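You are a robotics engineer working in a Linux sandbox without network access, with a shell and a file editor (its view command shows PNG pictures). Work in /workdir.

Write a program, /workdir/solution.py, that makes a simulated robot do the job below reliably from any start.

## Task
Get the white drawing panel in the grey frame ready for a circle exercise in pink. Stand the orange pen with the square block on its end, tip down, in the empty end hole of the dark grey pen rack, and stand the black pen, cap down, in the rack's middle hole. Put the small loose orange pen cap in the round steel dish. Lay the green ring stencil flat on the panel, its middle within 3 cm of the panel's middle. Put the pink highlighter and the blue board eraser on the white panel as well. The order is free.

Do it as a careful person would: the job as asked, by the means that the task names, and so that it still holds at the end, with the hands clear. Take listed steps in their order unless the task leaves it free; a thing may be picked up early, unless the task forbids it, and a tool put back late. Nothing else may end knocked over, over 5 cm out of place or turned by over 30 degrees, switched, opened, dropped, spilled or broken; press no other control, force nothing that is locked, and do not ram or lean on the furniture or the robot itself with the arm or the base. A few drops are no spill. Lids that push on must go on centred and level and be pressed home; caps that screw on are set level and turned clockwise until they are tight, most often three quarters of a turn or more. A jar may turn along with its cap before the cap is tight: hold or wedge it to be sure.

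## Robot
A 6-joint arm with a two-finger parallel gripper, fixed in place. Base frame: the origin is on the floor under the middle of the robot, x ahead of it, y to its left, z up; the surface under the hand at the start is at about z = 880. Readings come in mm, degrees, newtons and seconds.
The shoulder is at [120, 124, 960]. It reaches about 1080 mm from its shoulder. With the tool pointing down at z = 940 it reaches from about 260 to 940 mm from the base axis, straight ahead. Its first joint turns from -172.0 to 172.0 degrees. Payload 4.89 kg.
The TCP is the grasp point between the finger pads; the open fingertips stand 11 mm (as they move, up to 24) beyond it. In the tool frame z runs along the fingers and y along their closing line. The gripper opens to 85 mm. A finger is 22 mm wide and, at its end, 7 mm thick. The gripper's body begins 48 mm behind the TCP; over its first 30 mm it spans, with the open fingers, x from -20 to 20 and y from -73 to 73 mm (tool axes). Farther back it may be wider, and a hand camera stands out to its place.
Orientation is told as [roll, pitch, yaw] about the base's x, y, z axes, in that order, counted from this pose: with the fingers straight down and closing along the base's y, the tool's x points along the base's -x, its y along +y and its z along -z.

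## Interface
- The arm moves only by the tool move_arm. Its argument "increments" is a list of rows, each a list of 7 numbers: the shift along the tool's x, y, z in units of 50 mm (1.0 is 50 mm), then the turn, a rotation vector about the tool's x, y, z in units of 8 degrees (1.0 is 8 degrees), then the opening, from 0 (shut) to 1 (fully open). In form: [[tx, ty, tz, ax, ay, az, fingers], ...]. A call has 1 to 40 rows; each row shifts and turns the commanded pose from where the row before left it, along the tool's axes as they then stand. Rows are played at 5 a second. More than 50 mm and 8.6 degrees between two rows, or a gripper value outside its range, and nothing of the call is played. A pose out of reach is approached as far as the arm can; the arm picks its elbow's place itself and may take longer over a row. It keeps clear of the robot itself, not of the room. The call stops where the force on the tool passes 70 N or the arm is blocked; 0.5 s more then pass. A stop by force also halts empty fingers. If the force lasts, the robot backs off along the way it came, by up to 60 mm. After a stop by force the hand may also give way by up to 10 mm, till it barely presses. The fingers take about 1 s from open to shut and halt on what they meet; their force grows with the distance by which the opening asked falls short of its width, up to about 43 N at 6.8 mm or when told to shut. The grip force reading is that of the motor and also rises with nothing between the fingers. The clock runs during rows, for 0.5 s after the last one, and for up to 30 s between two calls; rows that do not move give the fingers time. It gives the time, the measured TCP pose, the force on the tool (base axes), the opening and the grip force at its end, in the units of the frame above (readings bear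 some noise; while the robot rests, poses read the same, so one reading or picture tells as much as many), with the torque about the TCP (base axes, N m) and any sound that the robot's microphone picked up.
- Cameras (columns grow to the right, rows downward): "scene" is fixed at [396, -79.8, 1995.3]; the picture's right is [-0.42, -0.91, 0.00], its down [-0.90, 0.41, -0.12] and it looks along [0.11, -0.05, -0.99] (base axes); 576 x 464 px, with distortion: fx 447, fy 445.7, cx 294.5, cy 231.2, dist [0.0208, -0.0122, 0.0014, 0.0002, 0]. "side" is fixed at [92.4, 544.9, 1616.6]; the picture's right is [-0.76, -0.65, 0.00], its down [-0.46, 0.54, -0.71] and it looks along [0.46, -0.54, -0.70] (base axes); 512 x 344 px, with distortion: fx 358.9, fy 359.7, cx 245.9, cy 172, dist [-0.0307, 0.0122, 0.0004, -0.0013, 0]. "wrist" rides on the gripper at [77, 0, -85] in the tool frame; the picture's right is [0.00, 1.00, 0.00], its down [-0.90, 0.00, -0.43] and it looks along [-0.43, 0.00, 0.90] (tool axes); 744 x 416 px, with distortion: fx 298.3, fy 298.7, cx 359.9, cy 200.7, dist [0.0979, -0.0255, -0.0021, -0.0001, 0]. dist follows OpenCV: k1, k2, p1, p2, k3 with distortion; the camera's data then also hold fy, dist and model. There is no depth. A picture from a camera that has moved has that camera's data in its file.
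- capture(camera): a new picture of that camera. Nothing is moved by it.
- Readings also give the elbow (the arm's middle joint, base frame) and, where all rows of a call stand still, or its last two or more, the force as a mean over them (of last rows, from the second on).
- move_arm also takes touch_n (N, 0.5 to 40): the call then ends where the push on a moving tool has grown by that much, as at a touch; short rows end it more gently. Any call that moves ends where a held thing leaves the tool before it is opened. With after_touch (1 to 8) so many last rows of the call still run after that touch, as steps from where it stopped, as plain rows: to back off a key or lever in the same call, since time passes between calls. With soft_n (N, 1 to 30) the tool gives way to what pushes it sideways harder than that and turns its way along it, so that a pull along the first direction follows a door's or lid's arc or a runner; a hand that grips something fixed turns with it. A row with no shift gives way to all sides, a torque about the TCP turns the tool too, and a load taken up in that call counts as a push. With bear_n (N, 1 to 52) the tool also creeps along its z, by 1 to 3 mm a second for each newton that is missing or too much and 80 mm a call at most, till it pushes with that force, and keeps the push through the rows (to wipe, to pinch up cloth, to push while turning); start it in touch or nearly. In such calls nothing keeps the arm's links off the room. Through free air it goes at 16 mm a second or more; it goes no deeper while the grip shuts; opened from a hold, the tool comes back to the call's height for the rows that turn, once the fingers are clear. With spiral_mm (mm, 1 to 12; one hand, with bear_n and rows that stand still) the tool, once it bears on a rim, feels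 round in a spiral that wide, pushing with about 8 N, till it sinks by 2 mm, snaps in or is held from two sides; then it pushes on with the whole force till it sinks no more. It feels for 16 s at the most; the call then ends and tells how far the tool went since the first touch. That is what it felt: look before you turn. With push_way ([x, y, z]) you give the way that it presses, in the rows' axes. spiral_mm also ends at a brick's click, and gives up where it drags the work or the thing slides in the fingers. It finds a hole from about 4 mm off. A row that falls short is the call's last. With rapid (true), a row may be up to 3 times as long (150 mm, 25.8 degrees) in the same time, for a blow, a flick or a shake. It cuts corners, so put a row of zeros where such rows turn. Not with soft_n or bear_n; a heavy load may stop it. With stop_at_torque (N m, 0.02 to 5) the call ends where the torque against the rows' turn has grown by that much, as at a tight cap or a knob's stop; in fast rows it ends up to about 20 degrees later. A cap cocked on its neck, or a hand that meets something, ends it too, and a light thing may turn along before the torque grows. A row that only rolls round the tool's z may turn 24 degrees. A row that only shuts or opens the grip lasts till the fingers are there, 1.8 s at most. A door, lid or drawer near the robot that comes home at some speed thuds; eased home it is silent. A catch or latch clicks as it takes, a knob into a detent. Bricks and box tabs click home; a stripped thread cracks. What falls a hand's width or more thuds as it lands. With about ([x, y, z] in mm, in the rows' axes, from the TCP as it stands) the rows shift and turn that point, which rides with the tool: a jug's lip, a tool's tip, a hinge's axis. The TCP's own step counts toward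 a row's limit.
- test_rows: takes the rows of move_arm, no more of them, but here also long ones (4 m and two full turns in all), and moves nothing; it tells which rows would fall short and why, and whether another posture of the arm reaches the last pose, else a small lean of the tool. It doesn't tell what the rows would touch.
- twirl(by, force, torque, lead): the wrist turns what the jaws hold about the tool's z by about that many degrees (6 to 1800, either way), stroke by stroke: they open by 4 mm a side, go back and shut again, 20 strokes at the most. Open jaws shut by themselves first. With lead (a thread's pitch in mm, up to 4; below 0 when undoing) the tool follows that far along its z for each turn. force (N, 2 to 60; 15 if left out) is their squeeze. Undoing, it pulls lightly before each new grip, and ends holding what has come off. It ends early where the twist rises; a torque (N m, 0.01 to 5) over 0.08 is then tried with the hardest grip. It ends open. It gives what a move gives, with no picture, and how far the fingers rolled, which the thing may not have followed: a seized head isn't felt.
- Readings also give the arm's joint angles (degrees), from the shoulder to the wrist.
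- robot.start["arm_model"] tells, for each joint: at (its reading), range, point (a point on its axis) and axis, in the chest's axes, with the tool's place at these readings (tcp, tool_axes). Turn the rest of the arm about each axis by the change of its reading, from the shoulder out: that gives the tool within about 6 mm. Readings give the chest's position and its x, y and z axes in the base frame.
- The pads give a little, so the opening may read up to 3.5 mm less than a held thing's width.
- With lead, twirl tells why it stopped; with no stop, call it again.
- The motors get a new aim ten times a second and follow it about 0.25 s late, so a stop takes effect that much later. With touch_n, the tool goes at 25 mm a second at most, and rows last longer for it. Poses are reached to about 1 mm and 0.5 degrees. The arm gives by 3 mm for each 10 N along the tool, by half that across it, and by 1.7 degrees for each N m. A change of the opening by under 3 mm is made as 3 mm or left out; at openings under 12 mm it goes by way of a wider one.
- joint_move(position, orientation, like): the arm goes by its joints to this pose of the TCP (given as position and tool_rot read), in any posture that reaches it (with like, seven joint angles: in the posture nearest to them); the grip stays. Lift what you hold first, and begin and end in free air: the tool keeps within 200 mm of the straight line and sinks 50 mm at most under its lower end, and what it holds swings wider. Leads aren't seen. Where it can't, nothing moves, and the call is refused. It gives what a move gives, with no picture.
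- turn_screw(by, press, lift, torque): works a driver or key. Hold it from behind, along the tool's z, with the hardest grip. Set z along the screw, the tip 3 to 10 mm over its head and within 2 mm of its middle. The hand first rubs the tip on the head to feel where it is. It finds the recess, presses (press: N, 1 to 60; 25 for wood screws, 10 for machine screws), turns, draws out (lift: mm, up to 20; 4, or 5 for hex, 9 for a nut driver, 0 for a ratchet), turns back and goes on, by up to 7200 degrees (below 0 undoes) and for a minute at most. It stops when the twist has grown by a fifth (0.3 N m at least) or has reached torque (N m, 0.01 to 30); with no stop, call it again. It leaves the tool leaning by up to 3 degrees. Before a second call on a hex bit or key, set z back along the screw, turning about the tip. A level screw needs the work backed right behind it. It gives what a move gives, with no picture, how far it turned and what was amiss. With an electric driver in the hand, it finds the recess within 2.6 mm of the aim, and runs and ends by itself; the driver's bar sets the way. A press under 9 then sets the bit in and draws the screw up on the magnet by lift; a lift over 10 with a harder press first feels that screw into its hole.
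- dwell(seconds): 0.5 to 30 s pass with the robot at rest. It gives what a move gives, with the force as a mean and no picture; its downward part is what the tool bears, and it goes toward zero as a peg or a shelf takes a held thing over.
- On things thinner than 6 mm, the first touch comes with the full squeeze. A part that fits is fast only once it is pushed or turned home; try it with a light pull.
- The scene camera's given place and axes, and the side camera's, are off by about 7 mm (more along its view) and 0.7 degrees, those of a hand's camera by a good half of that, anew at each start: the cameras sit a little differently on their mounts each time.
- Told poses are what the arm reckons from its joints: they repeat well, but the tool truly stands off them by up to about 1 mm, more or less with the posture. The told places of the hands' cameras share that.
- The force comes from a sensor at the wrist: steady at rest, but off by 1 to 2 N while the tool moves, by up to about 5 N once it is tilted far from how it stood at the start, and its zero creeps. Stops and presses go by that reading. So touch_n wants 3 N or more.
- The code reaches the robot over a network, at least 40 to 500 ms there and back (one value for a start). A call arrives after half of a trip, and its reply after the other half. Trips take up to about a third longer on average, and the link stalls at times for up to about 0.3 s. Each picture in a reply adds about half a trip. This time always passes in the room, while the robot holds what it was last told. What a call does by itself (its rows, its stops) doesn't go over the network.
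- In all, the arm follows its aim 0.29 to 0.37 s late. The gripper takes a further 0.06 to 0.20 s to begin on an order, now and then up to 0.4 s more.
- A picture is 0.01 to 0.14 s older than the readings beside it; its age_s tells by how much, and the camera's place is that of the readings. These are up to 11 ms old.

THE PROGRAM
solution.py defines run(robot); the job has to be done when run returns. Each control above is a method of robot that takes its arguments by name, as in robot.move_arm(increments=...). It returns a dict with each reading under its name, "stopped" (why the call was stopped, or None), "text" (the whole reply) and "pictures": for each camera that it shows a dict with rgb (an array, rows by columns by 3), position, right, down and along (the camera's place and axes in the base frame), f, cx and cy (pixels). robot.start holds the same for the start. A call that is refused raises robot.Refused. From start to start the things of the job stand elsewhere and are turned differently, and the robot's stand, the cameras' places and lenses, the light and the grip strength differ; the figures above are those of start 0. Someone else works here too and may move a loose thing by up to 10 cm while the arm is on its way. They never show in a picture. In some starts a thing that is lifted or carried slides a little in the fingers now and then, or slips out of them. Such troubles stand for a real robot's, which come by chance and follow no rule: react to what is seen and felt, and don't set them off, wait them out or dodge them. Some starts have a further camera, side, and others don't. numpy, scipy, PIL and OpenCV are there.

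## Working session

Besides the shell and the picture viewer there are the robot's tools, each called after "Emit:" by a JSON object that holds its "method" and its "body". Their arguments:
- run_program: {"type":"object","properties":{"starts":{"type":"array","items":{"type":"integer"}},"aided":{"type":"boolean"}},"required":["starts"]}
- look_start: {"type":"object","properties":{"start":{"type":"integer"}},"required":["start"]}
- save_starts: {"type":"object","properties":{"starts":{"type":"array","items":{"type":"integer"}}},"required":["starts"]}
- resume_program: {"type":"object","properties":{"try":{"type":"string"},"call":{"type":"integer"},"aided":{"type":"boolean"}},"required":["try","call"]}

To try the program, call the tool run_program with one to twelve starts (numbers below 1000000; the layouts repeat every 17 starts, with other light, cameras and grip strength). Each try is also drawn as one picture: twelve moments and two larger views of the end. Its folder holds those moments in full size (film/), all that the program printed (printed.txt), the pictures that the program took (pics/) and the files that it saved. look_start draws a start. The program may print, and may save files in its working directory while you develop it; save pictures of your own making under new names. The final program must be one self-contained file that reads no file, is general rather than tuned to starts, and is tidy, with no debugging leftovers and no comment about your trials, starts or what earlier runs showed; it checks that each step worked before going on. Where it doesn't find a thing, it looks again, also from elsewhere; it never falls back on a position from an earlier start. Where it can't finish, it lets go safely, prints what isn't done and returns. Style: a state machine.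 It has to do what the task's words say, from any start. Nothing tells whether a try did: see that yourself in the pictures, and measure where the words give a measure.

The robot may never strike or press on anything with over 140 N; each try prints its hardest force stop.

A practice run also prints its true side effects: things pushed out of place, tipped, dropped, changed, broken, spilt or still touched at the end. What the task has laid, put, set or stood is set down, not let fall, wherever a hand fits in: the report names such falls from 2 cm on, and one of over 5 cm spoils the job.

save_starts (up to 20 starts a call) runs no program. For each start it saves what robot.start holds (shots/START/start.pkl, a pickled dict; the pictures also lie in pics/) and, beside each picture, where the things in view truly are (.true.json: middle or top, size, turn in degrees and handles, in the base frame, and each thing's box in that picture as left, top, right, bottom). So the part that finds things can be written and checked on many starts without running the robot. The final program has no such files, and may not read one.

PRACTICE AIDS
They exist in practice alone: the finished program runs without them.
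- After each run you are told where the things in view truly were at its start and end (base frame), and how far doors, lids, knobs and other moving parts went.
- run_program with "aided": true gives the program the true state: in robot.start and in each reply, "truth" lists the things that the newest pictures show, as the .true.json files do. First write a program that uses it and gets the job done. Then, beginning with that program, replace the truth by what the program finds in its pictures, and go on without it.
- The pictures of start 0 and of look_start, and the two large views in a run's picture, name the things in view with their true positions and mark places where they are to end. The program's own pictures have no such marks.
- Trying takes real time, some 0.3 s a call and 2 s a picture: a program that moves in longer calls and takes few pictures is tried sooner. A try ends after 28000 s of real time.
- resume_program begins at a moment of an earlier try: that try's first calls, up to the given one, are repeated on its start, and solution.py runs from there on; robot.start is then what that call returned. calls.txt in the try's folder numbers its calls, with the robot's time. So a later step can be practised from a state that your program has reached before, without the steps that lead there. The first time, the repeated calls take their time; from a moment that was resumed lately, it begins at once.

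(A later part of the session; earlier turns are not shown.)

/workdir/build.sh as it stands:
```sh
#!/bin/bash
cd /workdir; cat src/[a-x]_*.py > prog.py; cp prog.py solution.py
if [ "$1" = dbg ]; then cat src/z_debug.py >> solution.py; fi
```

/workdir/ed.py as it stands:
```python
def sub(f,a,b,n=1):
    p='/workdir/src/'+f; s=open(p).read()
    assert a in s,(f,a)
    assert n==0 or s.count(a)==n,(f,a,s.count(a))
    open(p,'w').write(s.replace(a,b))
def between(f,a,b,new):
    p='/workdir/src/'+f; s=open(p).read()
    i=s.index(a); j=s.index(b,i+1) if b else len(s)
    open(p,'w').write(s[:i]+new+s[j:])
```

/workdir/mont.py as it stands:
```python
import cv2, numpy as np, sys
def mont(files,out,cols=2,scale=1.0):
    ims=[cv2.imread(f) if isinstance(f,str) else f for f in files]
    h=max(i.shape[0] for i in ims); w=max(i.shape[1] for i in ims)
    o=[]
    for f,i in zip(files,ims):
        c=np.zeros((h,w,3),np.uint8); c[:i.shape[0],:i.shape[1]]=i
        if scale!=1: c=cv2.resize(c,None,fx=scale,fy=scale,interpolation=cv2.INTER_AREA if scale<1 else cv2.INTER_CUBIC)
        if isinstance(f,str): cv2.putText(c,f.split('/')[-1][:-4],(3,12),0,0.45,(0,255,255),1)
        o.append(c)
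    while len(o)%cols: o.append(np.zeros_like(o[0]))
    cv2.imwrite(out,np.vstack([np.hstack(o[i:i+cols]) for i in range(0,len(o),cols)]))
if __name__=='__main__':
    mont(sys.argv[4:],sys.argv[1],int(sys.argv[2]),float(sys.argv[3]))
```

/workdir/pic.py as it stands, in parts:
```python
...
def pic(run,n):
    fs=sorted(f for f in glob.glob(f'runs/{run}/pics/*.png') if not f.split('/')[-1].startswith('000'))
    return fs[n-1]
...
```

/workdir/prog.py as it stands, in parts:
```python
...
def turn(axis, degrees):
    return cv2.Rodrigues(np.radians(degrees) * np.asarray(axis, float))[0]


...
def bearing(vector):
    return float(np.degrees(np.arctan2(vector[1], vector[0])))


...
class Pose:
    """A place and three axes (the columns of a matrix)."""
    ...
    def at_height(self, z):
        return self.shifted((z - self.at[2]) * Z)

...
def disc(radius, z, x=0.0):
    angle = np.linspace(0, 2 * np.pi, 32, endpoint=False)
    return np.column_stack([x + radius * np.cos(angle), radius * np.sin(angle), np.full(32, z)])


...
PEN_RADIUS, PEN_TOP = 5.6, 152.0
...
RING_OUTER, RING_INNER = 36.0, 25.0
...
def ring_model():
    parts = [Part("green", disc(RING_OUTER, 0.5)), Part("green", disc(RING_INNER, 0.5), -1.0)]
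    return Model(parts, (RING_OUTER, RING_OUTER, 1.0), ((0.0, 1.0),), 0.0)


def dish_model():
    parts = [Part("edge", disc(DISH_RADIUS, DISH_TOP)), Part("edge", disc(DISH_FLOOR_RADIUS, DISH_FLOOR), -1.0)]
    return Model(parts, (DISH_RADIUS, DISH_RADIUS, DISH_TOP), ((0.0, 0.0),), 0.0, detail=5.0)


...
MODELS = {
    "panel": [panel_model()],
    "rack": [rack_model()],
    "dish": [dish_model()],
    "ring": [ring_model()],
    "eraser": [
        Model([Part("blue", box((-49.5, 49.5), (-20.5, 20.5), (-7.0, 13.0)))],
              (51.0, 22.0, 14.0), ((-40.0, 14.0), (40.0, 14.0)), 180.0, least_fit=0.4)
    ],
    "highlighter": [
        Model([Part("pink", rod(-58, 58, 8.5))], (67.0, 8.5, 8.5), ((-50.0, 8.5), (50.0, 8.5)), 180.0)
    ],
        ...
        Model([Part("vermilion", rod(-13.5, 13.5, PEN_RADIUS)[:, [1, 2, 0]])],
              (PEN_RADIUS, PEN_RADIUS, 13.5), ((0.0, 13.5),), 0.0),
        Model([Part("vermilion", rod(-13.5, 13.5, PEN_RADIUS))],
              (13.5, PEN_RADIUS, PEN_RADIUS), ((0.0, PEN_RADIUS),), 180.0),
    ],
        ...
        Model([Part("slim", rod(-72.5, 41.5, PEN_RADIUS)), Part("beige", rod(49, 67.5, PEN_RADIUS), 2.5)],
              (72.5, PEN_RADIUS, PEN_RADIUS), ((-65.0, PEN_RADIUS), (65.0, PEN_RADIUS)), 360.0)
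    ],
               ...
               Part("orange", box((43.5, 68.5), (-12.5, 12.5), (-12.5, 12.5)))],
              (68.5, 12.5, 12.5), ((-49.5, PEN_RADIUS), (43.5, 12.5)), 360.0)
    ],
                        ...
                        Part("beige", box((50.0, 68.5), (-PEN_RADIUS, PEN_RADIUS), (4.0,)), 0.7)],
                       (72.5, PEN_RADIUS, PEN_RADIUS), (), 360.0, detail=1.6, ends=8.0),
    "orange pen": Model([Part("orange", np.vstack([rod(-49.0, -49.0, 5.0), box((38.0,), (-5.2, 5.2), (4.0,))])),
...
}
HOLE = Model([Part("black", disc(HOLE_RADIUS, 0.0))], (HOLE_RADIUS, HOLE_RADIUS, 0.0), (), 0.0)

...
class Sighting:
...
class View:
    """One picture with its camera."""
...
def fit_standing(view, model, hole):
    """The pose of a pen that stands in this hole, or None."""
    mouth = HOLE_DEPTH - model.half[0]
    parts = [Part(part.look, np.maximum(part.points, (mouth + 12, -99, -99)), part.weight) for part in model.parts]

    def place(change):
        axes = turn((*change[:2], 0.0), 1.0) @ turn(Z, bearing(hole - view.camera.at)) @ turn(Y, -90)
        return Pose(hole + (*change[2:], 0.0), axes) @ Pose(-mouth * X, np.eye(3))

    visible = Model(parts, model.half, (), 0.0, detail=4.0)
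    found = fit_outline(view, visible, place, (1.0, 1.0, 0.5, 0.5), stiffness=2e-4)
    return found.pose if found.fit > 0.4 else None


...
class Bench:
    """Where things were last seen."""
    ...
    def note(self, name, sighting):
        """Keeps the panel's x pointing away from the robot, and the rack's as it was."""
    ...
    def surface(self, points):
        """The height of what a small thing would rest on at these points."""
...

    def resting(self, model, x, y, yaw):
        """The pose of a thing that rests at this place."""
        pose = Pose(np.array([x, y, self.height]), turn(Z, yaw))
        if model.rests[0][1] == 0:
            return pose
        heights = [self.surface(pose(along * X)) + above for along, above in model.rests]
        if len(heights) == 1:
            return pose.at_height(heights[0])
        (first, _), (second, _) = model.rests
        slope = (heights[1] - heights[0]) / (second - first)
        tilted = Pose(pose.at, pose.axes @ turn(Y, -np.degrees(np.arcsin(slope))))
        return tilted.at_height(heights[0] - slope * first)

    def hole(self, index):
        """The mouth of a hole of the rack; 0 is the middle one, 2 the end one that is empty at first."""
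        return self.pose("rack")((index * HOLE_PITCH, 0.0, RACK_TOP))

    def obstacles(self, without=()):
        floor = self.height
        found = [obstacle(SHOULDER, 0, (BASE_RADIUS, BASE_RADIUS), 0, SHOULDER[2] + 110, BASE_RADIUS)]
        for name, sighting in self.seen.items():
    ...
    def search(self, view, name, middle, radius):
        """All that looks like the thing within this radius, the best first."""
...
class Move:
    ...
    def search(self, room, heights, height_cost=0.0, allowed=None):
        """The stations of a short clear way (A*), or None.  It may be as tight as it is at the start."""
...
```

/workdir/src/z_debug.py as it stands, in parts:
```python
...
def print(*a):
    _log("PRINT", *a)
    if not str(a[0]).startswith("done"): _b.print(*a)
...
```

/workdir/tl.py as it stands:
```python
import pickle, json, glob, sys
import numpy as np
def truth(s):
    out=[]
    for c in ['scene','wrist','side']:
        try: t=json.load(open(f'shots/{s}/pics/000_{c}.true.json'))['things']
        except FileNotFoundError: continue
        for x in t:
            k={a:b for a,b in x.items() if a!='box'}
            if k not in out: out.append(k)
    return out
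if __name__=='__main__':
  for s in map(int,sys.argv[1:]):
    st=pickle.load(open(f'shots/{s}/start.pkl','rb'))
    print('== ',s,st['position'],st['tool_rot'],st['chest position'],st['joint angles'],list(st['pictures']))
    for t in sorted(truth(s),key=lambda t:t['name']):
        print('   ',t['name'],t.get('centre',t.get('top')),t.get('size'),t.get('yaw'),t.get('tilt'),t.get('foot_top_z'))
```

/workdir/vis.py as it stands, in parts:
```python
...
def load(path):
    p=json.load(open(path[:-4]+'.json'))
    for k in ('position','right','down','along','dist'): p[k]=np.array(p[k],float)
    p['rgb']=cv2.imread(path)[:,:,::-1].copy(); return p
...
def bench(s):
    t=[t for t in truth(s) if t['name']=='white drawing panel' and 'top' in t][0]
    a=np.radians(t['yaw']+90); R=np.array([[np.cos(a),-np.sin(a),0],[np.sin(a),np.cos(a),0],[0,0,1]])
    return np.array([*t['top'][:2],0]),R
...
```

```bash
cd /workdir && python mont.py v/m.png 2 1.0 runs/018_start11/pics/283_wrist.png runs/018_start11/pics/285_wrist.png runs/018_start11/pics/290_wrist.png; cat runs/018_start11/pics/283_wrist.json | head -40; cat vis.py | head -60
```

```text
{"position": [466.5, 82.2, 1118.1], "right": [-0.2051, 0.9787, 0.0024], "down": [0.6113, 0.1262, 0.7812], "along": [0.7643, 0.1617, -0.6243], "f": 298.3, "cx": 359.9, "cy": 200.7, "fy": 298.7, "dist": [0.0979, -0.0255, -0.0021, -0.0001, 0], "model": "radial", "age_s": 0.106}import numpy as np, cv2, json, pickle
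from tl import truth
def load(path):
    p=json.load(open(path[:-4]+'.json'))
    for k in ('position','right','down','along','dist'): p[k]=np.array(p[k],float)
    p['rgb']=cv2.imread(path)[:,:,::-1].copy(); return p
def project(p,P):
    d=P-p['position']; z=d@p['along']; x=d@p['right']/z; y=d@p['down']/z
    k1,k2,p1,p2,k3=p['dist']; r=x*x+y*y; g=1+r*(k1+r*(k2+r*k3))
    return np.stack([p['cx']+p['f']*(x*g+2*p1*x*y+p2*(r+2*x*x)),p['cy']+p['fy']*(y*g+p1*(r+2*y*y)+2*p2*x*y)],-1)
def bench(s):
    t=[t for t in truth(s) if t['name']=='white drawing panel' and 'top' in t][0]
    a=np.radians(t['yaw']+90); R=np.array([[np.cos(a),-np.sin(a),0],[np.sin(a),np.cos(a),0],[0,0,1]])
    return np.array([*t['top'][:2],0]),R
import os
ALL=sorted(int(s) for s in os.listdir('shots'))
def things(s):
    o={}
    for t in truth(s):
        n=t['name']
        if 'size' not in t: continue
        k={'board eraser':'eraser','circle stencil':'ring','highlighter':'highlighter','steel parts dish':'dish','worn pen':'black pen','pen rack':'rack'}.get(n)
        if n=='pen' and t['size'][0]>20: k='orange pen'
        if n=='pen cap' and t['tilt']<45: k='cap'
        if n=='white drawing panel' and 'top' in t: k='panel'
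        if k: o[k]=(np.array(t.get('centre',t.get('top'))),t['yaw'])
    c,R=bench(s)
    o.setdefault('rack',(c+R@[-258,-324,914],o['panel'][1]))
    return o
```

View /workdir/v/m.png

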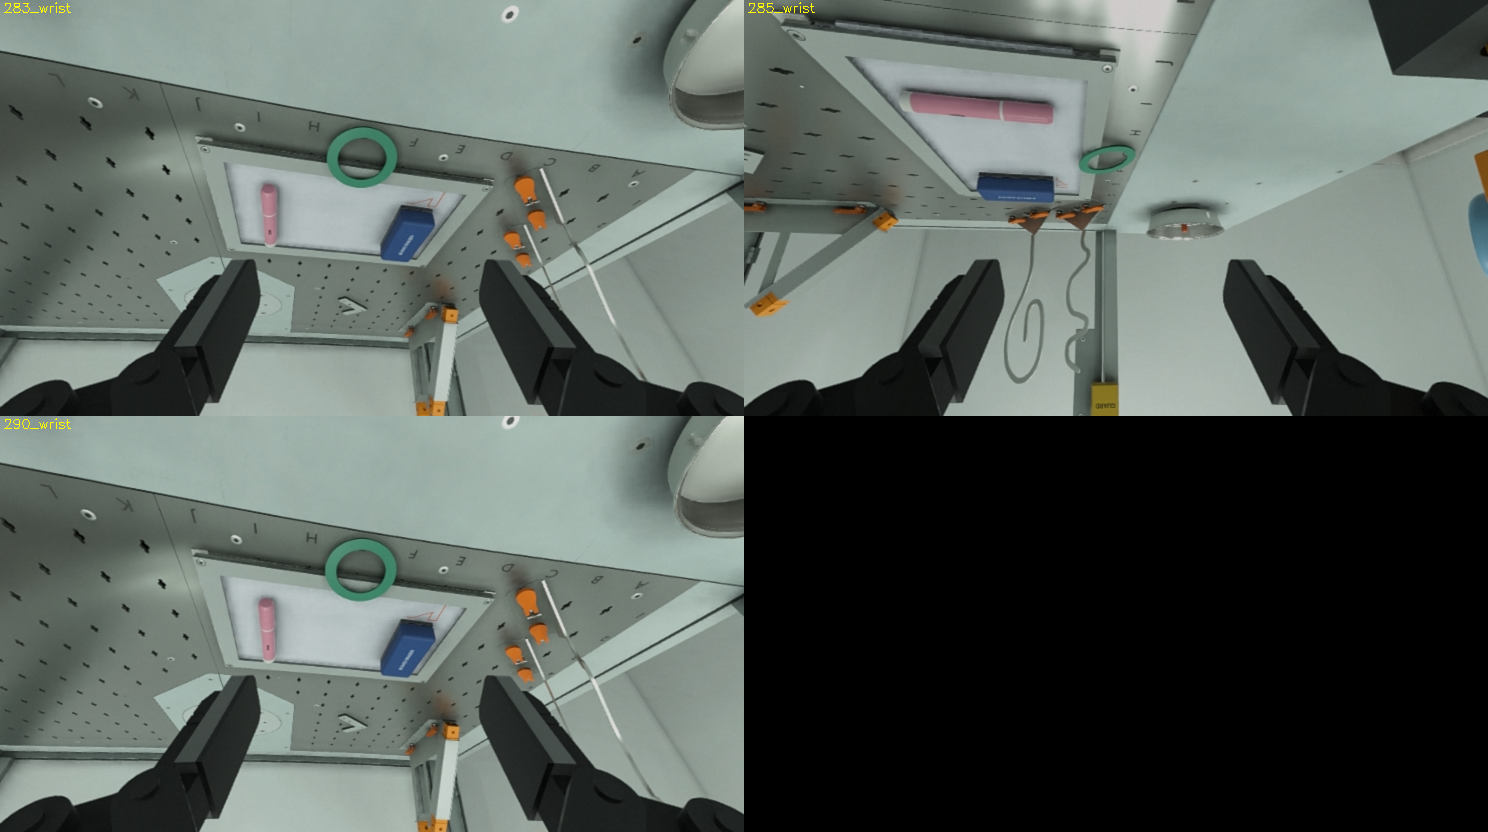

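```bash
cd /workdir && export OMP_NUM_THREADS=1 OPENBLAS_NUM_THREADS=1 && grep -n "calib\|search panel\|search rack" runs/018_start11/log.txt | head; cat pic.py; cat heldset.py | head -40; grep -n "rests" src/*.py
```

```text
4:     search panel r=850 0.9s [(0.8, [801.0, 122.0, 880.0], 0)] 
5:     search rack r=850 1.9s [(0.8, [542.0, -205.0, 880.0], 90), (0.8, [542.0, -205.0, 880.0], 90)] 
24:   calib (array([-4.5, -3.2, 12.2]), array([-5.1, -0.9, -0.9]), np.float64(880.2146658962206)) 1.0s
27:     search panel r=224 0.7s [(0.99, [801.0, 121.0, 880.0], 0), (0.99, [801.0, 121.0, 880.0], 0), (0.99, [801.0, 121.0, 880.0], 0)] true-est [-1.1  3.5  2.8]
30:     search rack r=224 0.9s [(0.61, [537.0, -203.0, 880.0], 93)] true-est [ 3.3  2.9 33.8]
79:     search rack r=224 0.6s [(0.61, [537.0, -203.0, 880.0], 92)] true-est [ 3.1  3.3 33.8]
146:     search rack r=224 0.9s [(0.62, [537.0, -203.0, 880.0], 92)] true-est [ 3.3  3.2 33.8]
176:     search rack r=224 0.7s [(0.61, [537.0, -203.0, 880.0], 92)] true-est [ 3.1  3.4 33.8]
import glob,json,sys
def pic(run,n):
    fs=sorted(f for f in glob.glob(f'runs/{run}/pics/*.png') if not f.split('/')[-1].startswith('000'))
    return fs[n-1]
if __name__=='__main__': print(*[pic(sys.argv[1],int(n)) for n in sys.argv[2:]])
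import re,glob,json,pickle,cv2
from prog import *
from pic import pic
num=lambda s:np.array([float(x) for x in re.findall(r'-?\d+\.?\d*(?:e-?\d+)?',s.replace('float64',''))])
def picture(f):
    d=json.load(open(f[:-3]+'json')); d['rgb']=cv2.imread(f)[...,::-1]; return d
def nominal(name,gap):
    b=Bench(); m=MODELS[name][0]
    g=Planner(b,None).grip(name,Sighting(m,b.resting(m,500,0,0)),UPENDING[name],0,45,0,UPENDING[name].spots[0],gap); return g.held
def build(runs):
    out=[]
    for run in runs:
        name=None
        for line in open(f'runs/{run}/log.txt'):
            s=line.strip()
            if s.startswith('calib'):
                v=num(s); mount=Pose(v[:3],turn(v[3:6]/10,1.0))
            elif s.startswith('mv'):
                g=re.search(r'\[(.*?)\] \[(.*?)\] F.* o=([\d.]+)',s); tool=Pose(num(g[1]),Rotation.from_euler('xyz',num(g[2]),degrees=True).as_matrix()@TOOL_DOWN); op=float(g[3])
            elif s.startswith('PIC'): n=int(s.split()[1])
            elif s.startswith('plan') and 'goal' in s: v=num(s); plan=v
            elif s.startswith('INSERT'):
                name=s[7:]; held=nom=nominal(name,plan[7]); k=0
                if name=='orange pen' and plan[3]>912: name=None
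            elif s.startswith('held:') and name:
                v=num(s); m=MODELS[name][0]; tip=-m.half[0]*X
                if len(v)<12: continue
                ax=(tool@held).axes@turn(v[3:6],1.0); t=(tool@held)(tip)+v[:3]
                est=Pose(t-ax@tip,ax); held=tool.inverse()@est
                true=(est((4,0,0)) if name=='black pen' else est.at)+v[8:11]
                out.append(dict(run=run,name=name,k=k,file=pic(run,n),mount=mount,tool=tool,opening=op,nominal=nom,true=true)); k+=1
    return out
def view_of(c):
    v=View(picture(c['file'])); v.camera=v.told@c['mount']; v.hide_fingers(c['tool'],c['opening']); return v
if __name__=='__main__':
    np.set_printoptions(precision=1,suppress=True)
    D=build([r.split('/')[1] for r in sorted(glob.glob('runs/013*')+glob.glob('runs/017*'))]); pickle.dump(D,open('held.pkl','wb'))
    for c in D:
        if c['k']<2: print(c['run'],c['name'],c['k'],(c['tool']@c['nominal']).inverse()(c['true'])-(4*X if c['name']=='black pen' else 0))
src/b_models.py:28:    half: its half size.  rests: where along x it touches down, and how high its
src/b_models.py:35:    rests: tuple
src/d_cell.py:81:        """The pose of a thing that rests at this place."""
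src/d_cell.py:83:        if model.rests[0][1] == 0:
src/d_cell.py:85:        heights = [self.surface(pose(along * X)) + above for along, above in model.rests]
src/d_cell.py:88:        (first, _), (second, _) = model.rests
src/d_cell.py:137:            height = self.height + (model.rests[0][1] or 0.6 * model.half[2])
```

```bash
cd /workdir && export OMP_NUM_THREADS=1 OPENBLAS_NUM_THREADS=1 && cp -r src src_bak1 && cp prog.py prog_old.py && cat ed.py && python - <<'E'
from ed import *
f='src/b_models.py'
sub(f,'''    half: its half size.  rests: where along x it touches down, and how high its
    origin's line then is.  period: the turn after which it looks the same (0 if round).
    ends: how much more the outline counts at the thing's two ends.
''','''    half: its half size.  underside: stretches along x (from, to, depth under the origin);
    none if the origin is on the bench.  period: the turn after which it looks the same
    (0 if round).  ends: how much more the outline counts at the thing's two ends.
''')
sub(f,'    rests: tuple\n','    underside: list\n')
sub(f,'(RING_OUTER, RING_OUTER, 1.0), ((0.0, 1.0),), 0.0)','(RING_OUTER, RING_OUTER, 1.0), [(-RING_OUTER, RING_OUTER, 1.0)], 0.0)')
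sub(f,'((0.0, 0.0),)','[]',3)
sub(f,'((-40.0, 14.0), (40.0, 14.0))','[(-50.0, 50.0, 14.0)]')
sub(f,'((-50.0, 8.5), (50.0, 8.5))','[(-60.0, 60.0, 8.5)]')
sub(f,'((0.0, 13.5),)','[(-1.0, 1.0, 13.5)]')
sub(f,'((0.0, PEN_RADIUS),)','[(-13.0, 13.0, PEN_RADIUS)]')
sub(f,'((-65.0, PEN_RADIUS), (65.0, PEN_RADIUS))','[(-68.0, 68.0, PEN_RADIUS)]')
sub(f,'((-49.5, PEN_RADIUS), (43.5, 12.5))','[(-49.5, 40.0, PEN_RADIUS), (43.5, 68.5, 12.5)]')
sub(f,'), (), 360.0','), [], 360.0',2)
sub(f,'0.0), (), 0.0)','0.0), [], 0.0)')
sub('src/c_vision.py','model.half, (), 0.0','model.half, [], 0.0')
f='src/d_cell.py'
between(f,'    def resting(self','    def hole(self','''    def resting(self, model, x, y, yaw):
        """The pose of a thing that rests at this place; over an edge it leans."""
        pose = Pose(np.array([x, y, self.height]), turn(Z, yaw))
        if not model.underside:
            return pose
        if not model.period:
            rim = disc(model.half[0], 0.0)
            heights = self.surface(pose.at + rim)
            if np.ptp(heights) > 0:
                pose = Pose(pose.at, turn(Z, bearing((heights - heights.mean()) @ rim)))
        along, depth = np.vstack([np.linspace((start, depth), (end, depth), 24)
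                                  for start, end, depth in model.underside]).T
        heights = self.surface(pose(np.outer(along, X))) + depth
        back, front = along < 0, along > 0
        slopes = (heights[front] - heights[back, None]) / (along[front] - along[back, None])
        middles = heights[back, None] - slopes * along[back, None]
        lean = np.degrees(np.arctan(slopes.flat[middles.argmax()]))
        return Pose(pose.at, pose.axes @ turn(Y, -lean)).at_height(middles.max())

''')
sub(f,"height = self.height + (model.rests[0][1] or 0.6 * model.half[2])","height = self.height + (model.underside[0][2] if model.underside else 0.6 * model.half[2])")
E
./build.sh; sed -n 75,105p src/d_cell.py
cat > t_r.py <<'E'
import sys,importlib,json,cv2,re,numpy as np
from pic import pic
for mod in ('prog_old','prog'):
    P=importlib.import_module(mod); globals().update(vars(P))
    b=Bench(); b.height=880.2
    b.note('panel',Sighting(MODELS['panel'][0],Pose(np.array([801.,121.,880.2]),turn(Z,-0.4))))
    for n in (53,54,55,56,57,58,59,60,61,63,64,70):
        f=pic('018_start11',n)
        if 'wrist' not in f: continue
        d=json.load(open(f[:-3]+'json')); d['rgb']=cv2.imread(f)[...,::-1]
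        v=View(d); v.camera=v.told@Pose(np.array([-4.5,-3.2,12.2]),turn(np.array([-5.1,-.9,-.9])/10,1.0))
        MODELS['ring'][0].least_fit=0.1
        print(mod,n,[(round(s.fit,2),s.pose.at.round(),round(s.pose.axes[2,0],2)) for s in b.search(v,'ring',np.array([700,120,880.]),224)])
E
python t_r.py
```

```text
def sub(f,a,b,n=1):
    p='/workdir/src/'+f; s=open(p).read()
    assert a in s,(f,a)
    assert n==0 or s.count(a)==n,(f,a,s.count(a))
    open(p,'w').write(s.replace(a,b))
def between(f,a,b,new):
    p='/workdir/src/'+f; s=open(p).read()
    i=s.index(a); j=s.index(b,i+1) if b else len(s)
    open(p,'w').write(s[:i]+new+s[j:])
            heights[np.all(local < PANEL_HALF, axis=-1)] = PANEL_TOP
        if "dish" in self.seen:
            heights[np.linalg.norm((points - self.pose("dish").at)[..., :2], axis=-1) < DISH_FLOOR_RADIUS] = DISH_FLOOR
        return self.height + heights

    def resting(self, model, x, y, yaw):
        """The pose of a thing that rests at this place."""
        pose = Pose(np.array([x, y, self.height]), turn(Z, yaw))
        if model.rests[0][1] == 0:
            return pose
        heights = [self.surface(pose(along * X)) + above for along, above in model.rests]
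        if len(heights) == 1:
            return pose.at_height(heights[0])
        (first, _), (second, _) = model.rests
        slope = (heights[1] - heights[0]) / (second - first)
        tilted = Pose(pose.at, pose.axes @ turn(Y, -np.degrees(np.arcsin(slope))))
        return tilted.at_height(heights[0] - slope * first)

    def hole(self, index):
        """The mouth of a hole of the rack; 0 is the middle one, 2 the end one that is empty at first."""
        return self.pose("rack")((index * HOLE_PITCH, 0.0, RACK_TOP))

    def obstacles(self, without=()):
        floor = self.height
        found = [obstacle(SHOULDER, 0, (BASE_RADIUS, BASE_RADIUS), 0, SHOULDER[2] + 110, BASE_RADIUS)]
        for name, sighting in self.seen.items():
            pose, half = sighting.pose, sighting.model.half
            if name in without:
                continue
            if name == "panel":
                found.append(obstacle(pose.at, pose.yaw, FRAME_HALF, floor - 50, floor + FRAME_TOP,
prog_old 53 [(np.float64(0.97), array([798., 117., 886.]), np.float64(0.0))]
prog_old 54 [(np.float64(0.97), array([798., 119., 886.]), np.float64(0.0))]
prog_old 55 [(np.float64(0.97), array([798., 119., 886.]), np.float64(0.0))]
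prog_old 56 [(np.float64(0.63), array([669., 125., 881.]), np.float64(0.0))]
prog_old 57 [(np.float64(0.84), array([669., 125., 881.]), np.float64(0.0))]
prog_old 58 [(np.float64(0.98), array([800., 119., 886.]), np.float64(0.0))]
prog_old 59 [(np.float64(0.97), array([800., 119., 886.]), np.float64(0.0))]
prog_old 60 [(np.float64(0.48), array([685., 125., 881.]), np.float64(0.0))]
prog_old 61 [(np.float64(0.4), array([684., 138., 881.]), np.float64(0.0))]
prog_old 63 [(np.float64(0.5), array([684., 125., 881.]), np.float64(0.0))]
prog_old 64 [(np.float64(0.3), array([688., 131., 881.]), np.float64(0.0))]
prog_old 70 [(np.float64(0.5), array([684., 125., 881.]), np.float64(0.0))]
prog 53 [(np.float64(0.97), array([798., 117., 886.]), np.float64(0.0))]
prog 54 [(np.float64(0.97), array([798., 119., 886.]), np.float64(0.0))]
prog 55 [(np.float64(0.97), array([798., 119., 886.]), np.float64(0.0))]
prog 56 [(np.float64(0.63), array([669., 125., 881.]), np.float64(0.0))]
prog 57 [(np.float64(0.84), array([669., 125., 881.]), np.float64(0.0))]
prog 58 [(np.float64(0.98), array([800., 119., 886.]), np.float64(0.0))]
prog 59 [(np.float64(0.97), array([800., 119., 886.]), np.float64(0.0))]
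prog 60 [(np.float64(0.48), array([685., 125., 881.]), np.float64(0.0))]
prog 61 [(np.float64(0.4), array([684., 138., 881.]), np.float64(0.0))]
prog 63 [(np.float64(0.5), array([684., 125., 881.]), np.float64(0.0))]
prog 64 [(np.float64(0.3), array([688., 131., 881.]), np.float64(0.0))]
prog 70 [(np.float64(0.5), array([684., 125., 881.]), np.float64(0.0))]Traceback (most recent call last):
  File "<stdin>", line 3, in <module>
  File "/workdir/ed.py", line 2, in sub
    p='/workdir/src/'+f; s=open(p).read()
                           ~~~~^^^
FileNotFoundError: [Errno 2] No such file or directory: '/workdir/src/src/b_models.py'
```

```bash
cd /workdir && export OMP_NUM_THREADS=1 OPENBLAS_NUM_THREADS=1 && python - <<'E'
from ed import *
f='b_models.py'
sub(f,'''    half: its half size.  rests: where along x it touches down, and how high its
    origin's line then is.  period: the turn after which it looks the same (0 if round).
    ends: how much more the outline counts at the thing's two ends.
''','''    half: its half size.  underside: stretches along x (from, to, depth under the origin);
    none if the origin is on the bench.  period: the turn after which it looks the same
    (0 if round).  ends: how much more the outline counts at the thing's two ends.
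''')
sub(f,'    rests: tuple\n','    underside: list\n')
sub(f,'(RING_OUTER, RING_OUTER, 1.0), ((0.0, 1.0),), 0.0)','(RING_OUTER, RING_OUTER, 1.0), [(-RING_OUTER, RING_OUTER, 1.0)], 0.0)')
sub(f,'((0.0, 0.0),)','[]',3)
sub(f,'((-40.0, 14.0), (40.0, 14.0))','[(-50.0, 50.0, 14.0)]')
sub(f,'((-50.0, 8.5), (50.0, 8.5))','[(-60.0, 60.0, 8.5)]')
sub(f,'((0.0, 13.5),)','[(-1.0, 1.0, 13.5)]')
sub(f,'((0.0, PEN_RADIUS),)','[(-13.0, 13.0, PEN_RADIUS)]')
sub(f,'((-65.0, PEN_RADIUS), (65.0, PEN_RADIUS))','[(-68.0, 68.0, PEN_RADIUS)]')
sub(f,'((-49.5, PEN_RADIUS), (43.5, 12.5))','[(-49.5, 40.0, PEN_RADIUS), (43.5, 68.5, 12.5)]')
sub(f,'), (), 360.0','), [], 360.0',2)
sub(f,'0.0), (), 0.0)','0.0), [], 0.0)')
sub('c_vision.py','model.half, (), 0.0','model.half, [], 0.0')
f='d_cell.py'
between(f,'    def resting(self','    def hole(self','''    def resting(self, model, x, y, yaw):
        """The pose of a thing that rests at this place; over an edge it leans."""
        pose = Pose(np.array([x, y, self.height]), turn(Z, yaw))
        if not model.underside:
            return pose
        if not model.period:
            rim = disc(model.half[0], 0.0)
            heights = self.surface(pose.at + rim)
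            if np.ptp(heights) > 0:
                pose = Pose(pose.at, turn(Z, bearing((heights - heights.mean()) @ rim)))
        along, depth = np.vstack([np.linspace((start, depth), (end, depth), 24)
                                  for start, end, depth in model.underside]).T
        heights = self.surface(pose(np.outer(along, X))) + depth
        back, front = along < 0, along > 0
        slopes = (heights[front] - heights[back, None]) / (along[front] - along[back, None])
        middles = heights[back, None] - slopes * along[back, None]
        lean = np.degrees(np.arctan(slopes.flat[middles.argmax()]))
        return Pose(pose.at, pose.axes @ turn(Y, -lean)).at_height(middles.max())

''')
sub(f,"height = self.height + (model.rests[0][1] or 0.6 * model.half[2])","height = self.height + (model.underside[0][2] if model.underside else 0.6 * model.half[2])")
E
./build.sh; python t_r.py | grep "^prog "
```

```text
prog 53 [(np.float64(0.97), array([798., 117., 886.]), np.float64(0.0))]
prog 54 [(np.float64(0.97), array([798., 119., 886.]), np.float64(0.0))]
prog 55 [(np.float64(0.97), array([798., 119., 886.]), np.float64(0.0))]
prog 56 [(np.float64(0.83), array([667., 124., 887.]), np.float64(0.15))]
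prog 57 [(np.float64(0.84), array([667., 125., 887.]), np.float64(0.15))]
prog 58 [(np.float64(0.98), array([800., 119., 886.]), np.float64(0.0))]
prog 59 [(np.float64(0.97), array([800., 119., 886.]), np.float64(0.0))]
prog 60 [(np.float64(0.9), array([681., 124., 888.]), np.float64(0.2))]
prog 61 [(np.float64(0.89), array([682., 123., 888.]), np.float64(0.2))]
prog 63 [(np.float64(0.91), array([681., 124., 888.]), np.float64(0.2))]
prog 64 [(np.float64(0.85), array([678., 129., 888.]), np.float64(0.18))]
prog 70 [(np.float64(0.91), array([681., 124., 888.]), np.float64(0.2))]
```

```bash
cd /workdir && cat lg.sh; ./lg.sh runs/018_start14 " ring" | cut -c1-200 | head -90; tail -3 solution.py; python - <<'E'
import pickle
for s in list(range(17))+list(range(100,140)):
    d=pickle.load(open(f'shots/{s}/start.pkl','rb')); print(s,s%17,round(d['position'][0]),'side' in d['pictures'],end=' | ')
E
```

```text
#!/bin/bash
# lg.sh run name  -> the part of the log about one thing
awk -v n="$2" '/^[A-Z_]+ /&&!/^PRINT/{on=index($0,n)>0} on' runs/$1/log.txt | sed -e 's/stopped in row \([0-9]*\): the force.*/TOUCH/' -e 's/; the commanded pose.*//' -e 's/\.0\([],]\)/\1/g' -e 's/array//g' -e 's/np.float64//g' -e 's/^ *//' | cut -c1-190

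def run(robot):
    Job(robot).run()
0 0 530 True | 1 1 388 True | 2 2 392 True | 3 3 525 True | 4 4 559 True | 5 5 497 True | 6 6 -46 True | 7 7 284 True | 8 8 447 True | 9 9 383 True | 10 10 335 True | 11 11 430 True | 12 12 509 True | 13 13 2 True | 14 14 13 True | 15 15 461 True | 16 16 538 True | 100 15 408 True | 101 16 538 True | 102 0 307 True | 103 1 450 True | 104 2 320 True | 105 3 416 True | 106 4 502 True | 107 5 501 True | 108 6 48 True | 109 7 368 True | 110 8 392 True | 111 9 20 True | 112 10 433 True | 113 11 514 True | 114 12 589 True | 115 13 471 True | 116 14 422 True | 117 15 481 True | 118 16 414 True | 119 0 329 True | 120 1 355 True | 121 2 559 True | 122 3 524 True | 123 4 439 True | 124 5 590 True | 125 6 389 True | 126 7 17 True | 127 8 507 True | 128 9 234 True | 129 10 547 True | 130 11 340 True | 131 12 380 True | 132 13 -24 True | 133 14 310 True | 134 15 433 True | 135 16 604 True | 136 0 338 True | 137 1 425 True | 138 2 469 True | 139 3 471 True | awk: fatal: cannot open file `runs/runs/018_start14/log.txt' for reading: No such file or directory
```

```bash
cd /workdir && ./lg.sh 018_start14 " ring" | head -90
```

```text
FIND ring
mv t=432.2 n=15 [51.2, -552.8, 1078.5] [-0.5, -25.5, -120.5] F[-0.9, -0.8, -1.6] o=85.1/85 g=0.2  
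PIC 39 wrist t=432.2
search ring r=224 0.2s [(0.98, [-13, -642, 882], 0)] true-est [ 0.4  1.  -0.6]
APPROACH ring
plan 0.1s (([ -14.3, -645.4,  906.3]), ([  3.6,  13.4, -99. ]), 0, 'goal', ([  51.6, -642. ,  881.6]), 14)
mv t=437.9 n=16 [-18.6, -659.9, 1011] [0.2, 7.8, -105.5] F[0.6, 0.2, 1.1] o=85.1/85 g=0.0  
PIC 40 wrist t=437.9
search ring r=130 0.2s [(1, [-14, -642, 882], 0)] true-est [ 0.5  1.4 -0.6]
plan 0.1s (([ -14.4, -645.8,  906.3]), ([  3.6,  13.4, -99. ]), 0, 'goal', ([  51.5, -642.4,  881.6]), 14)
REACH ring
mv t=441.6 n=3 [-18.5, -659.9, 1011] [0.2, 7.8, -105.5] F[0.4, 0.1, 1] o=0.0/0 g=22.9  
mv t=443.8 n=5 [-14.3, -645.4, 941.9] [0.2, 7.9, -105] F[0.6, -0.1, 1.4] o=0.0/0 g=22.2  
mv t=447.5 n=16 touch [-14.9, -645.9, 905.1] [0.2, 7.9, -105] F[0, 0.1, 1.3] o=0.0/0 g=22.8 TOUCH
DRAG ring
mv t=451.5 n=15 touch [63.8, -646.9, 907.4] [-0.3, 8.1, -105] F[0, 0.4, 1.7] o=0.0/0 g=22.6  
mv t=454.2 n=3 [63.6, -647, 907.5] [-0.3, 8.1, -105] F[0.1, 0.2, 1.3] o=24.0/24 g=0.1  
mv t=456.2 n=5 [61.2, -655.4, 972.2] [-0.3, 8.1, -105] F[0.3, 0.1, 0.9] o=24.0/24 g=0.1  
mv t=458.7 n=3 [61.2, -655.4, 972.1] [-0.3, 8.1, -105] F[0.5, 0.1, 0.8] o=85.1/85 g=0.1  
FIND ring
mv t=461.8 n=10 [101.3, -540.3, 1075.7] [0.2, -25.6, -116.2] F[-1.6, -0.9, -1.9] o=85.1/85 g=0.1  
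PIC 41 wrist t=461.8
search ring r=224 0.3s [(0.97, [40, -653, 882], 0)] true-est [-0.3  1.1 -0.6]
APPROACH ring
plan 0.6s (([  40.3, -653.1,  896.4]), ([   0.,    0., -100.]), 0, 'goal', ([ 689.4, -514.3,  886.6]), 34)
mv t=466.2 n=9 [40.5, -653.4, 1001.2] [-0.1, 0, -104.9] F[0, 0.2, 0.4] o=85.1/85 g=0.1  
PIC 42 wrist t=466.2
search ring r=130 0.2s [(1, [40, -653, 882], 0)] true-est [ 0.   1.5 -0.6]
plan 0.7s (([  40. , -653.5,  896.4]), ([   0.,    0., -100.]), 0, 'goal', ([ 689.4, -514.3,  886.6]), 34)
REACH ring
mv t=469.5 n=3 [40.6, -653.4, 1001.3] [-0.1, 0, -104.9] F[0.1, 0.1, 0.3] o=82.6/82 g=0.0  
mv t=471.7 n=5 [39.4, -653.7, 932.7] [-0.1, 0, -104.9] F[0.1, 0, 0.5] o=82.6/82 g=0.1  
mv t=475.7 n=17 touch [39.8, -653.3, 892] [0, 0, -104.9] F[-0.2, 0, 1.7] o=82.6/82 g=0.1 TOUCH
GRASP ring
mv t=477.7 n=3 [40.1, -653.7, 895.8] [0, 0.1, -104.9] F[0.5, 2.2, 7.9] o=72.0/68 g=19.9  
CARRY ring
mv t=479.6 n=35 [76.3, -605.7, 915.7] [0, 0, -101.4] F[0, -0.3, 0.3] o=67.5/68 g=0.0 stopped in row 5: the held thing left the tool
PRINT ring, carry: stopped in row 5: the held thing left the tool
RECOVER ring
mv t=481.2 n=2 [76.3, -605.8, 915.6] [0.1, 0.2, -101.4] F[0, -0.3, 0.2] o=67.5/68 g=0.1  
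mv t=483.1 n=3 [76.3, -605.8, 915.6] [0.1, 0.2, -101.4] F[-0.1, -0.4, 0.2] o=79.7/80 g=0.1  
mv t=485.1 n=5 [76.5, -605.7, 980.5] [0.1, 0.1, -101.4] F[0.3, -0.1, 0.4] o=79.7/80 g=0.0  
mv t=487.0 n=3 [76.5, -605.7, 980.4] [0.1, 0.1, -101.4] F[0.3, 0.1, 0.1] o=85.1/85 g=0.1  
FIND ring
mv t=490.0 n=9 [121.3, -502.6, 1076] [0, -25.5, -113.3] F[-1.3, -0.4, -2.2] o=85.1/85 g=0.1  
PIC 43 wrist t=490.0
search ring r=224 0.2s [(0.96, [40, -644, 882], 0)] true-est [-0.2  0.1 -0.6]
APPROACH ring
plan 0.7s (([  40.2, -644.1,  896.4]), ([   0.,    0., -100.]), 0, 'goal', ([ 689.4, -514.3,  886.6]), 34)
mv t=494.5 n=8 [39.2, -643.6, 1001.6] [-0.2, -0.2, -105.1] F[0.3, 0.1, 0.3] o=85.1/85 g=0.1  
PIC 44 wrist t=494.5
search ring r=130 0.2s [(1, [40, -645, 882], 0)] true-est [-0.   0.6 -0.6]
plan 0.5s (([  40. , -644.6,  896.4]), ([   0.,    0., -100.]), 0, 'goal', ([ 689.4, -514.3,  886.6]), 34)
REACH ring
mv t=497.5 n=3 [39.3, -643.6, 1001.6] [-0.2, 0.3, -105.1] F[0.3, 0.1, 0.4] o=82.6/82 g=0.0  
mv t=499.6 n=5 [41.1, -644.2, 932.2] [0.3, 0.3, -105.1] F[0.1, -0.1, 0.5] o=82.6/82 g=0.0  
mv t=503.7 n=17 touch [40.7, -644.3, 892.1] [0.2, 0.3, -105.1] F[0.1, -0.3, 1.5] o=82.6/82 g=0.4 TOUCH
GRASP ring
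mv t=505.9 n=3 [40.5, -644.4, 895.7] [0, 0, -105.2] F[0.5, 1.8, 10.2] o=72.0/68 g=17.3  
CARRY ring
mv t=508.4 n=35 [107.9, -558.6, 915.6] [-0.1, -0.3, -97.7] F[-0.1, 0, 0.5] o=68.5/68 g=0.0 stopped in row 7: the held thing left the tool
PRINT ring, carry: stopped in row 7: the held thing left the tool
RECOVER ring
mv t=509.8 n=2 [107.8, -558.6, 915.5] [-0.1, -0.2, -97.7] F[-0.3, -0.3, 0.5] o=68.5/68 g=0.2  
mv t=511.9 n=3 [107.9, -558.6, 915.5] [-0.1, -0.2, -97.7] F[-0.1, -0.2, 0.4] o=80.3/80 g=0.0  
mv t=513.9 n=5 [108, -558.6, 980.4] [-0.1, -0.2, -97.7] F[0.2, 0, 0] o=80.3/80 g=0.0  
mv t=515.8 n=3 [107.9, -558.6, 980.5] [-0.1, -0.2, -97.7] F[0.1, 0, -0.1] o=85.1/85 g=0.0  
FIND ring
mv t=518.7 n=9 [146.7, -452.6, 1075.4] [-0.2, -25.4, -110.3] F[-1.1, -1.1, -2] o=85.1/85 g=0.1  
PIC 45 wrist t=518.7
search ring r=224 0.3s [(0.97, [71, -594, 882], 0)] true-est [ 0.3  0.3 -0.6]
APPROACH ring
plan 0.7s (([  70.7, -594.3,  896.4]), ([   0.,    0., -100.]), 0, 'goal', ([ 689.4, -514.3,  886.6]), 32)
mv t=523.0 n=8 [71.6, -594.8, 1002.1] [0.2, -0.2, -105.1] F[0.2, -0.2, 0.5] o=85.1/85 g=0.0  
PIC 46 wrist t=523.0
search ring r=130 0.2s [(1, [70, -595, 882], 0)] true-est [ 0.7  0.7 -0.6]
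plan 0.6s (([  70.3, -594.7,  896.4]), ([   0.,    0., -100.]), 0, 'goal', ([ 689.4, -514.3,  886.6]), 32)
REACH ring
mv t=526.2 n=3 [71.7, -594.8, 1002.1] [0.2, -0.2, -105] F[0.3, -0.2, 0.5] o=82.6/82 g=0.1  
mv t=528.2 n=5 [69.5, -594.8, 932.6] [0.2, 0.2, -105] F[-0.1, 0, 0.4] o=82.6/82 g=0.1  
mv t=532.3 n=17 touch [70, -595, 892.1] [0.1, 0.2, -105] F[0.4, -0.3, 1.4] o=82.6/82 g=0.3 TOUCH
GRASP ring
mv t=534.7 n=3 [69.8, -595.2, 895.7] [0, -0.2, -105.1] F[-2.1, -0.5, 9.1] o=72.0/68 g=18.8  
CARRY ring
mv t=542.4 n=33 [689.8, -512.6, 913.2] [0, 0.1, -45] F[-0.2, -0.2, 0.4] o=71.7/68 g=17.4  
SET_DOWN ring
mv t=544.7 n=9 touch [689.7, -512.7, 900.8] [0, 0.1, -45.1] F[0.3, -0.4, 0.9] o=71.7/68 g=17.5 TOUCH
RELEASE ring
mv t=546.7 n=3 [689.7, -512.7, 900.8] [0, 0.1, -45.1] F[0, -0.1, 0.5] o=83.8/84 g=0.1  
mv t=548.8 n=5 [689.7, -512.8, 965.7] [0, 0.1, -45.1] F[0.2, 0.1, 0.2] o=83.8/84 g=0.0  
```

```bash
cd /workdir && for r in runs/01[3-8]*; do [ -f $r/log.txt ] && echo "$r carries: $(grep -c '^CARRY' $r/log.txt) ring: $(grep -c '^CARRY ring' $r/log.txt) | $(grep '^PRINT' $r/log.txt | grep -v 'done:' | cut -c7-70 | tr '\n' ';' | cut -c1-400)"; done
```

```text
runs/013_start1 carries: 7 ring: 1 | 
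runs/013_start3 carries: 8 ring: 2 | ring, grasp: the fingers are 67 mm apart;ring, carry: stopped in row 6: the held thing left the tool; the;
runs/013_start6 carries: 15 ring: 1 | 
runs/013_start7 carries: 11 ring: 5 | ring, carry: stopped in row 3: the held thing left the tool; the;ring, carry: stopped in row 4: the held thing left the tool; the;ring, carry: stopped in row 5: the held thing left the tool; the;ring, carry: stopped in row 19: the held thing left the tool; th;
runs/014_start0 carries: 0 ring: 0 | 
runs/014_start2 carries: 0 ring: 0 | 
runs/017_start14 carries: 7 ring: 1 | ring, grasp: stopped in row 3: the held thing left the tool; the;ring, grasp: the fingers are 68 mm apart;ring, grasp: the fingers are 67 mm apart;
runs/017_start4 carries: 17 ring: 1 | black pen, insert: the pen does not go into its hole;orange pen, set_down: something is in its place;orange pen, set_down: something is in its place;orange pen, set_down: something is in its place;orange pen, set_down: something is in its place;orange pen, set_down: something is in its place;orange pen, set_down: something is in its place;orange pen, set_down: something is in its place;orange pen,
runs/017_start5 carries: 7 ring: 1 | 
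runs/017_start6 carries: 7 ring: 1 | eraser, grasp: the fingers met something on their way down;
runs/017_start8 carries: 7 ring: 1 | 
runs/017_start9 carries: 9 ring: 1 | orange pen, insert: the pen does not go into its hole;
runs/018_start10 carries: 11 ring: 5 | ring SET_DOWN stopped in row 6: the held thing left the tool; th;
runs/018_start11 carries: 9 ring: 3 | eraser, grasp: the fingers are 0 mm apart;ring, carry: stopped in row 16: the held thing left the tool; th;ring FIND the ring is not to be seen;ring FIND the ring is not to be seen;ring FIND the ring is not to be seen;
runs/018_start14 carries: 9 ring: 3 | eraser, reach: the fingers met something on their way down;ring, carry: stopped in row 5: the held thing left the tool; the;ring, carry: stopped in row 7: the held thing left the tool; the;
```

```bash
cd /workdir && cat ex_ring.py | head -80; ls runs; for r in runs/00[1-9]* runs/01[0-2]* runs/015* runs/016*; do echo "== $r $(wc -l < $r/printed.txt)"; grep -i "ring\|wall\|stencil" $r/printed.txt | head -12 | cut -c1-200; done
```

```text
def run(robot):
    job = Job(robot); arm = job.arm
    LOG = open("log.txt", "w")
    def say(*a): LOG.write(" ".join(map(str, a)) + "\n"); LOG.flush()
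    def where():
        arm.look()
        t = [t for t in arm.reading["truth"] if t["name"] == "circle stencil"]
        return np.array(t[0]["centre"]) if t else None
    T = {t["name"]: t for t in robot.start["truth"]}
    ring = np.array(T["circle stencil"]["centre"]); home = ring.copy()
    yaw = outward(ring)
    rng = np.random.default_rng(1)
    arm.go(Pose(ring + 250 * Z, leaning(yaw)))
    for rep in range(REPS):
      for name, opening, squeeze, off, press in VARIANTS:
        y = yaw + rng.uniform(-25, 25)
        arm.go(Pose(ring * (1, 1, 0) + 1000 * Z, leaning(y)))
        r = where()
        if r is None: say("gone"); return
        ring = r
        axes = leaning(y); at = ring + axes[:, 1] * off + np.append(rng.normal(0, 1, 2), 0)
        arm.set_opening(opening)
        arm.go(Pose(at, axes).at_height(880 + finger_reach(opening) + 8))
        arm.follow(*Move(arm.tool, arm.tool.shifted(-20 * Z)).way(step=3.5), touch_n=4.0)
        z0 = arm.tool.at[2]
        if press: arm.go(arm.tool.shifted(-press * Z))
        arm.set_opening(squeeze)
        d = arm.reading; info = f"{name:10s} z={z0:.1f}/{arm.tool.at[2]:.1f} o={d['opening']} g={d['grasp_force']} Fz={d['contact_force'][2]}"
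        t0 = d["time"]; res = "held"
        try:
            arm.follow(*Move(arm.tool, arm.tool.shifted(17 * Z)).way(step=5))
            info += f" up: o={arm.opening} g={arm.reading['grasp_force']}"
            top = arm.tool.at[2]; o0 = arm.opening
            for k in range(3):
                for target in (home + (-10, 110, 0) if False else home + (15, -90, 0), home + (0, 0, 0)):
                    arm.follow(*Move(arm.tool, Pose(target + axes[:, 1] * off, axes).at_height(top)).way(step=32))
            info += f" end: o={arm.opening} g={arm.reading['grasp_force']}"
            r = where(); res = "held" if r is not None and r[2] > 886 else "NOT HELD"
            info += f" ringz={r[2] - (arm.tool.at[2] - finger_reach(arm.opening)):.1f}"
            arm.lower(30)
        except Setback as e:
            res = f"LOST after {arm.reading['time'] - t0:.1f}s"
        say(res, info)
        arm.set_opening(opening)
        arm.go(arm.tool.at_height(1000)); arm.set_opening(85); ring = arm.tool.at
002_start0
003_start0
004_start0
005_start0
008_start0
009_start0
010_start1
010_start2
010_start3
010_start6
011_start1
011_start6
012_start0
012_start3
013_start1
013_start3
013_start6
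013_start7
014_start0
014_start2
015_start14
016_start126
016_start13
016_start14
017_start14
017_start4
017_start5
017_start6
017_start8
017_start9
018_start10
018_start11
018_start14
== runs/002_start0 63
== runs/003_start0 65
   T circle stencil [395.0, -477.0, 881.0] 42.0 0
   T circle stencil [395.0, -477.0, 881.0] 42.0 0
   T circle stencil [395.0, -477.0, 881.0] 42.0 0
   T circle stencil [395.0, -477.0, 881.0] 42.0 0
== runs/004_start0 17
== runs/005_start0 0
== runs/008_start0 4
ring, carry: stopped in row 4: the held thing left the tool; the commanded pose is now the measured one
ring, carry: stopped in row 28: the held thing left the tool; the commanded pose is now the measured one
ring, grasp: stopped in row 2: the held thing left the tool; the commanded pose is now the measured one
ring, grasp: stopped in row 1: the held thing left the tool; the commanded pose is now the measured one
== runs/009_start0 0
== runs/010_start1 10
NOT done: lay the ring stencil in the middle of the panel
== runs/010_start2 9
== runs/010_start3 31
ring, carry: stopped in row 21: the held thing left the tool; the commanded pose is now the measured one
ring, find: the arm fell short of a pose
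ring, find: the arm fell short of a pose
ring, find: the arm fell short of a pose
ring, find: the arm fell short of a pose
ring, find: the arm fell short of a pose
ring, find: the arm fell short of a pose
ring, find: the arm fell short of a pose
ring, find: the arm fell short of a pose
NOT done: lay the ring stencil in the middle of the panel
== runs/010_start6 10
NOT done: lay the ring stencil in the middle of the panel
== runs/011_start1 28
== runs/011_start6 29
== runs/012_start0 1
== runs/012_start3 1
== runs/015_start14 14
== runs/016_start126 1
== runs/016_start13 1
== runs/016_start14 17
```

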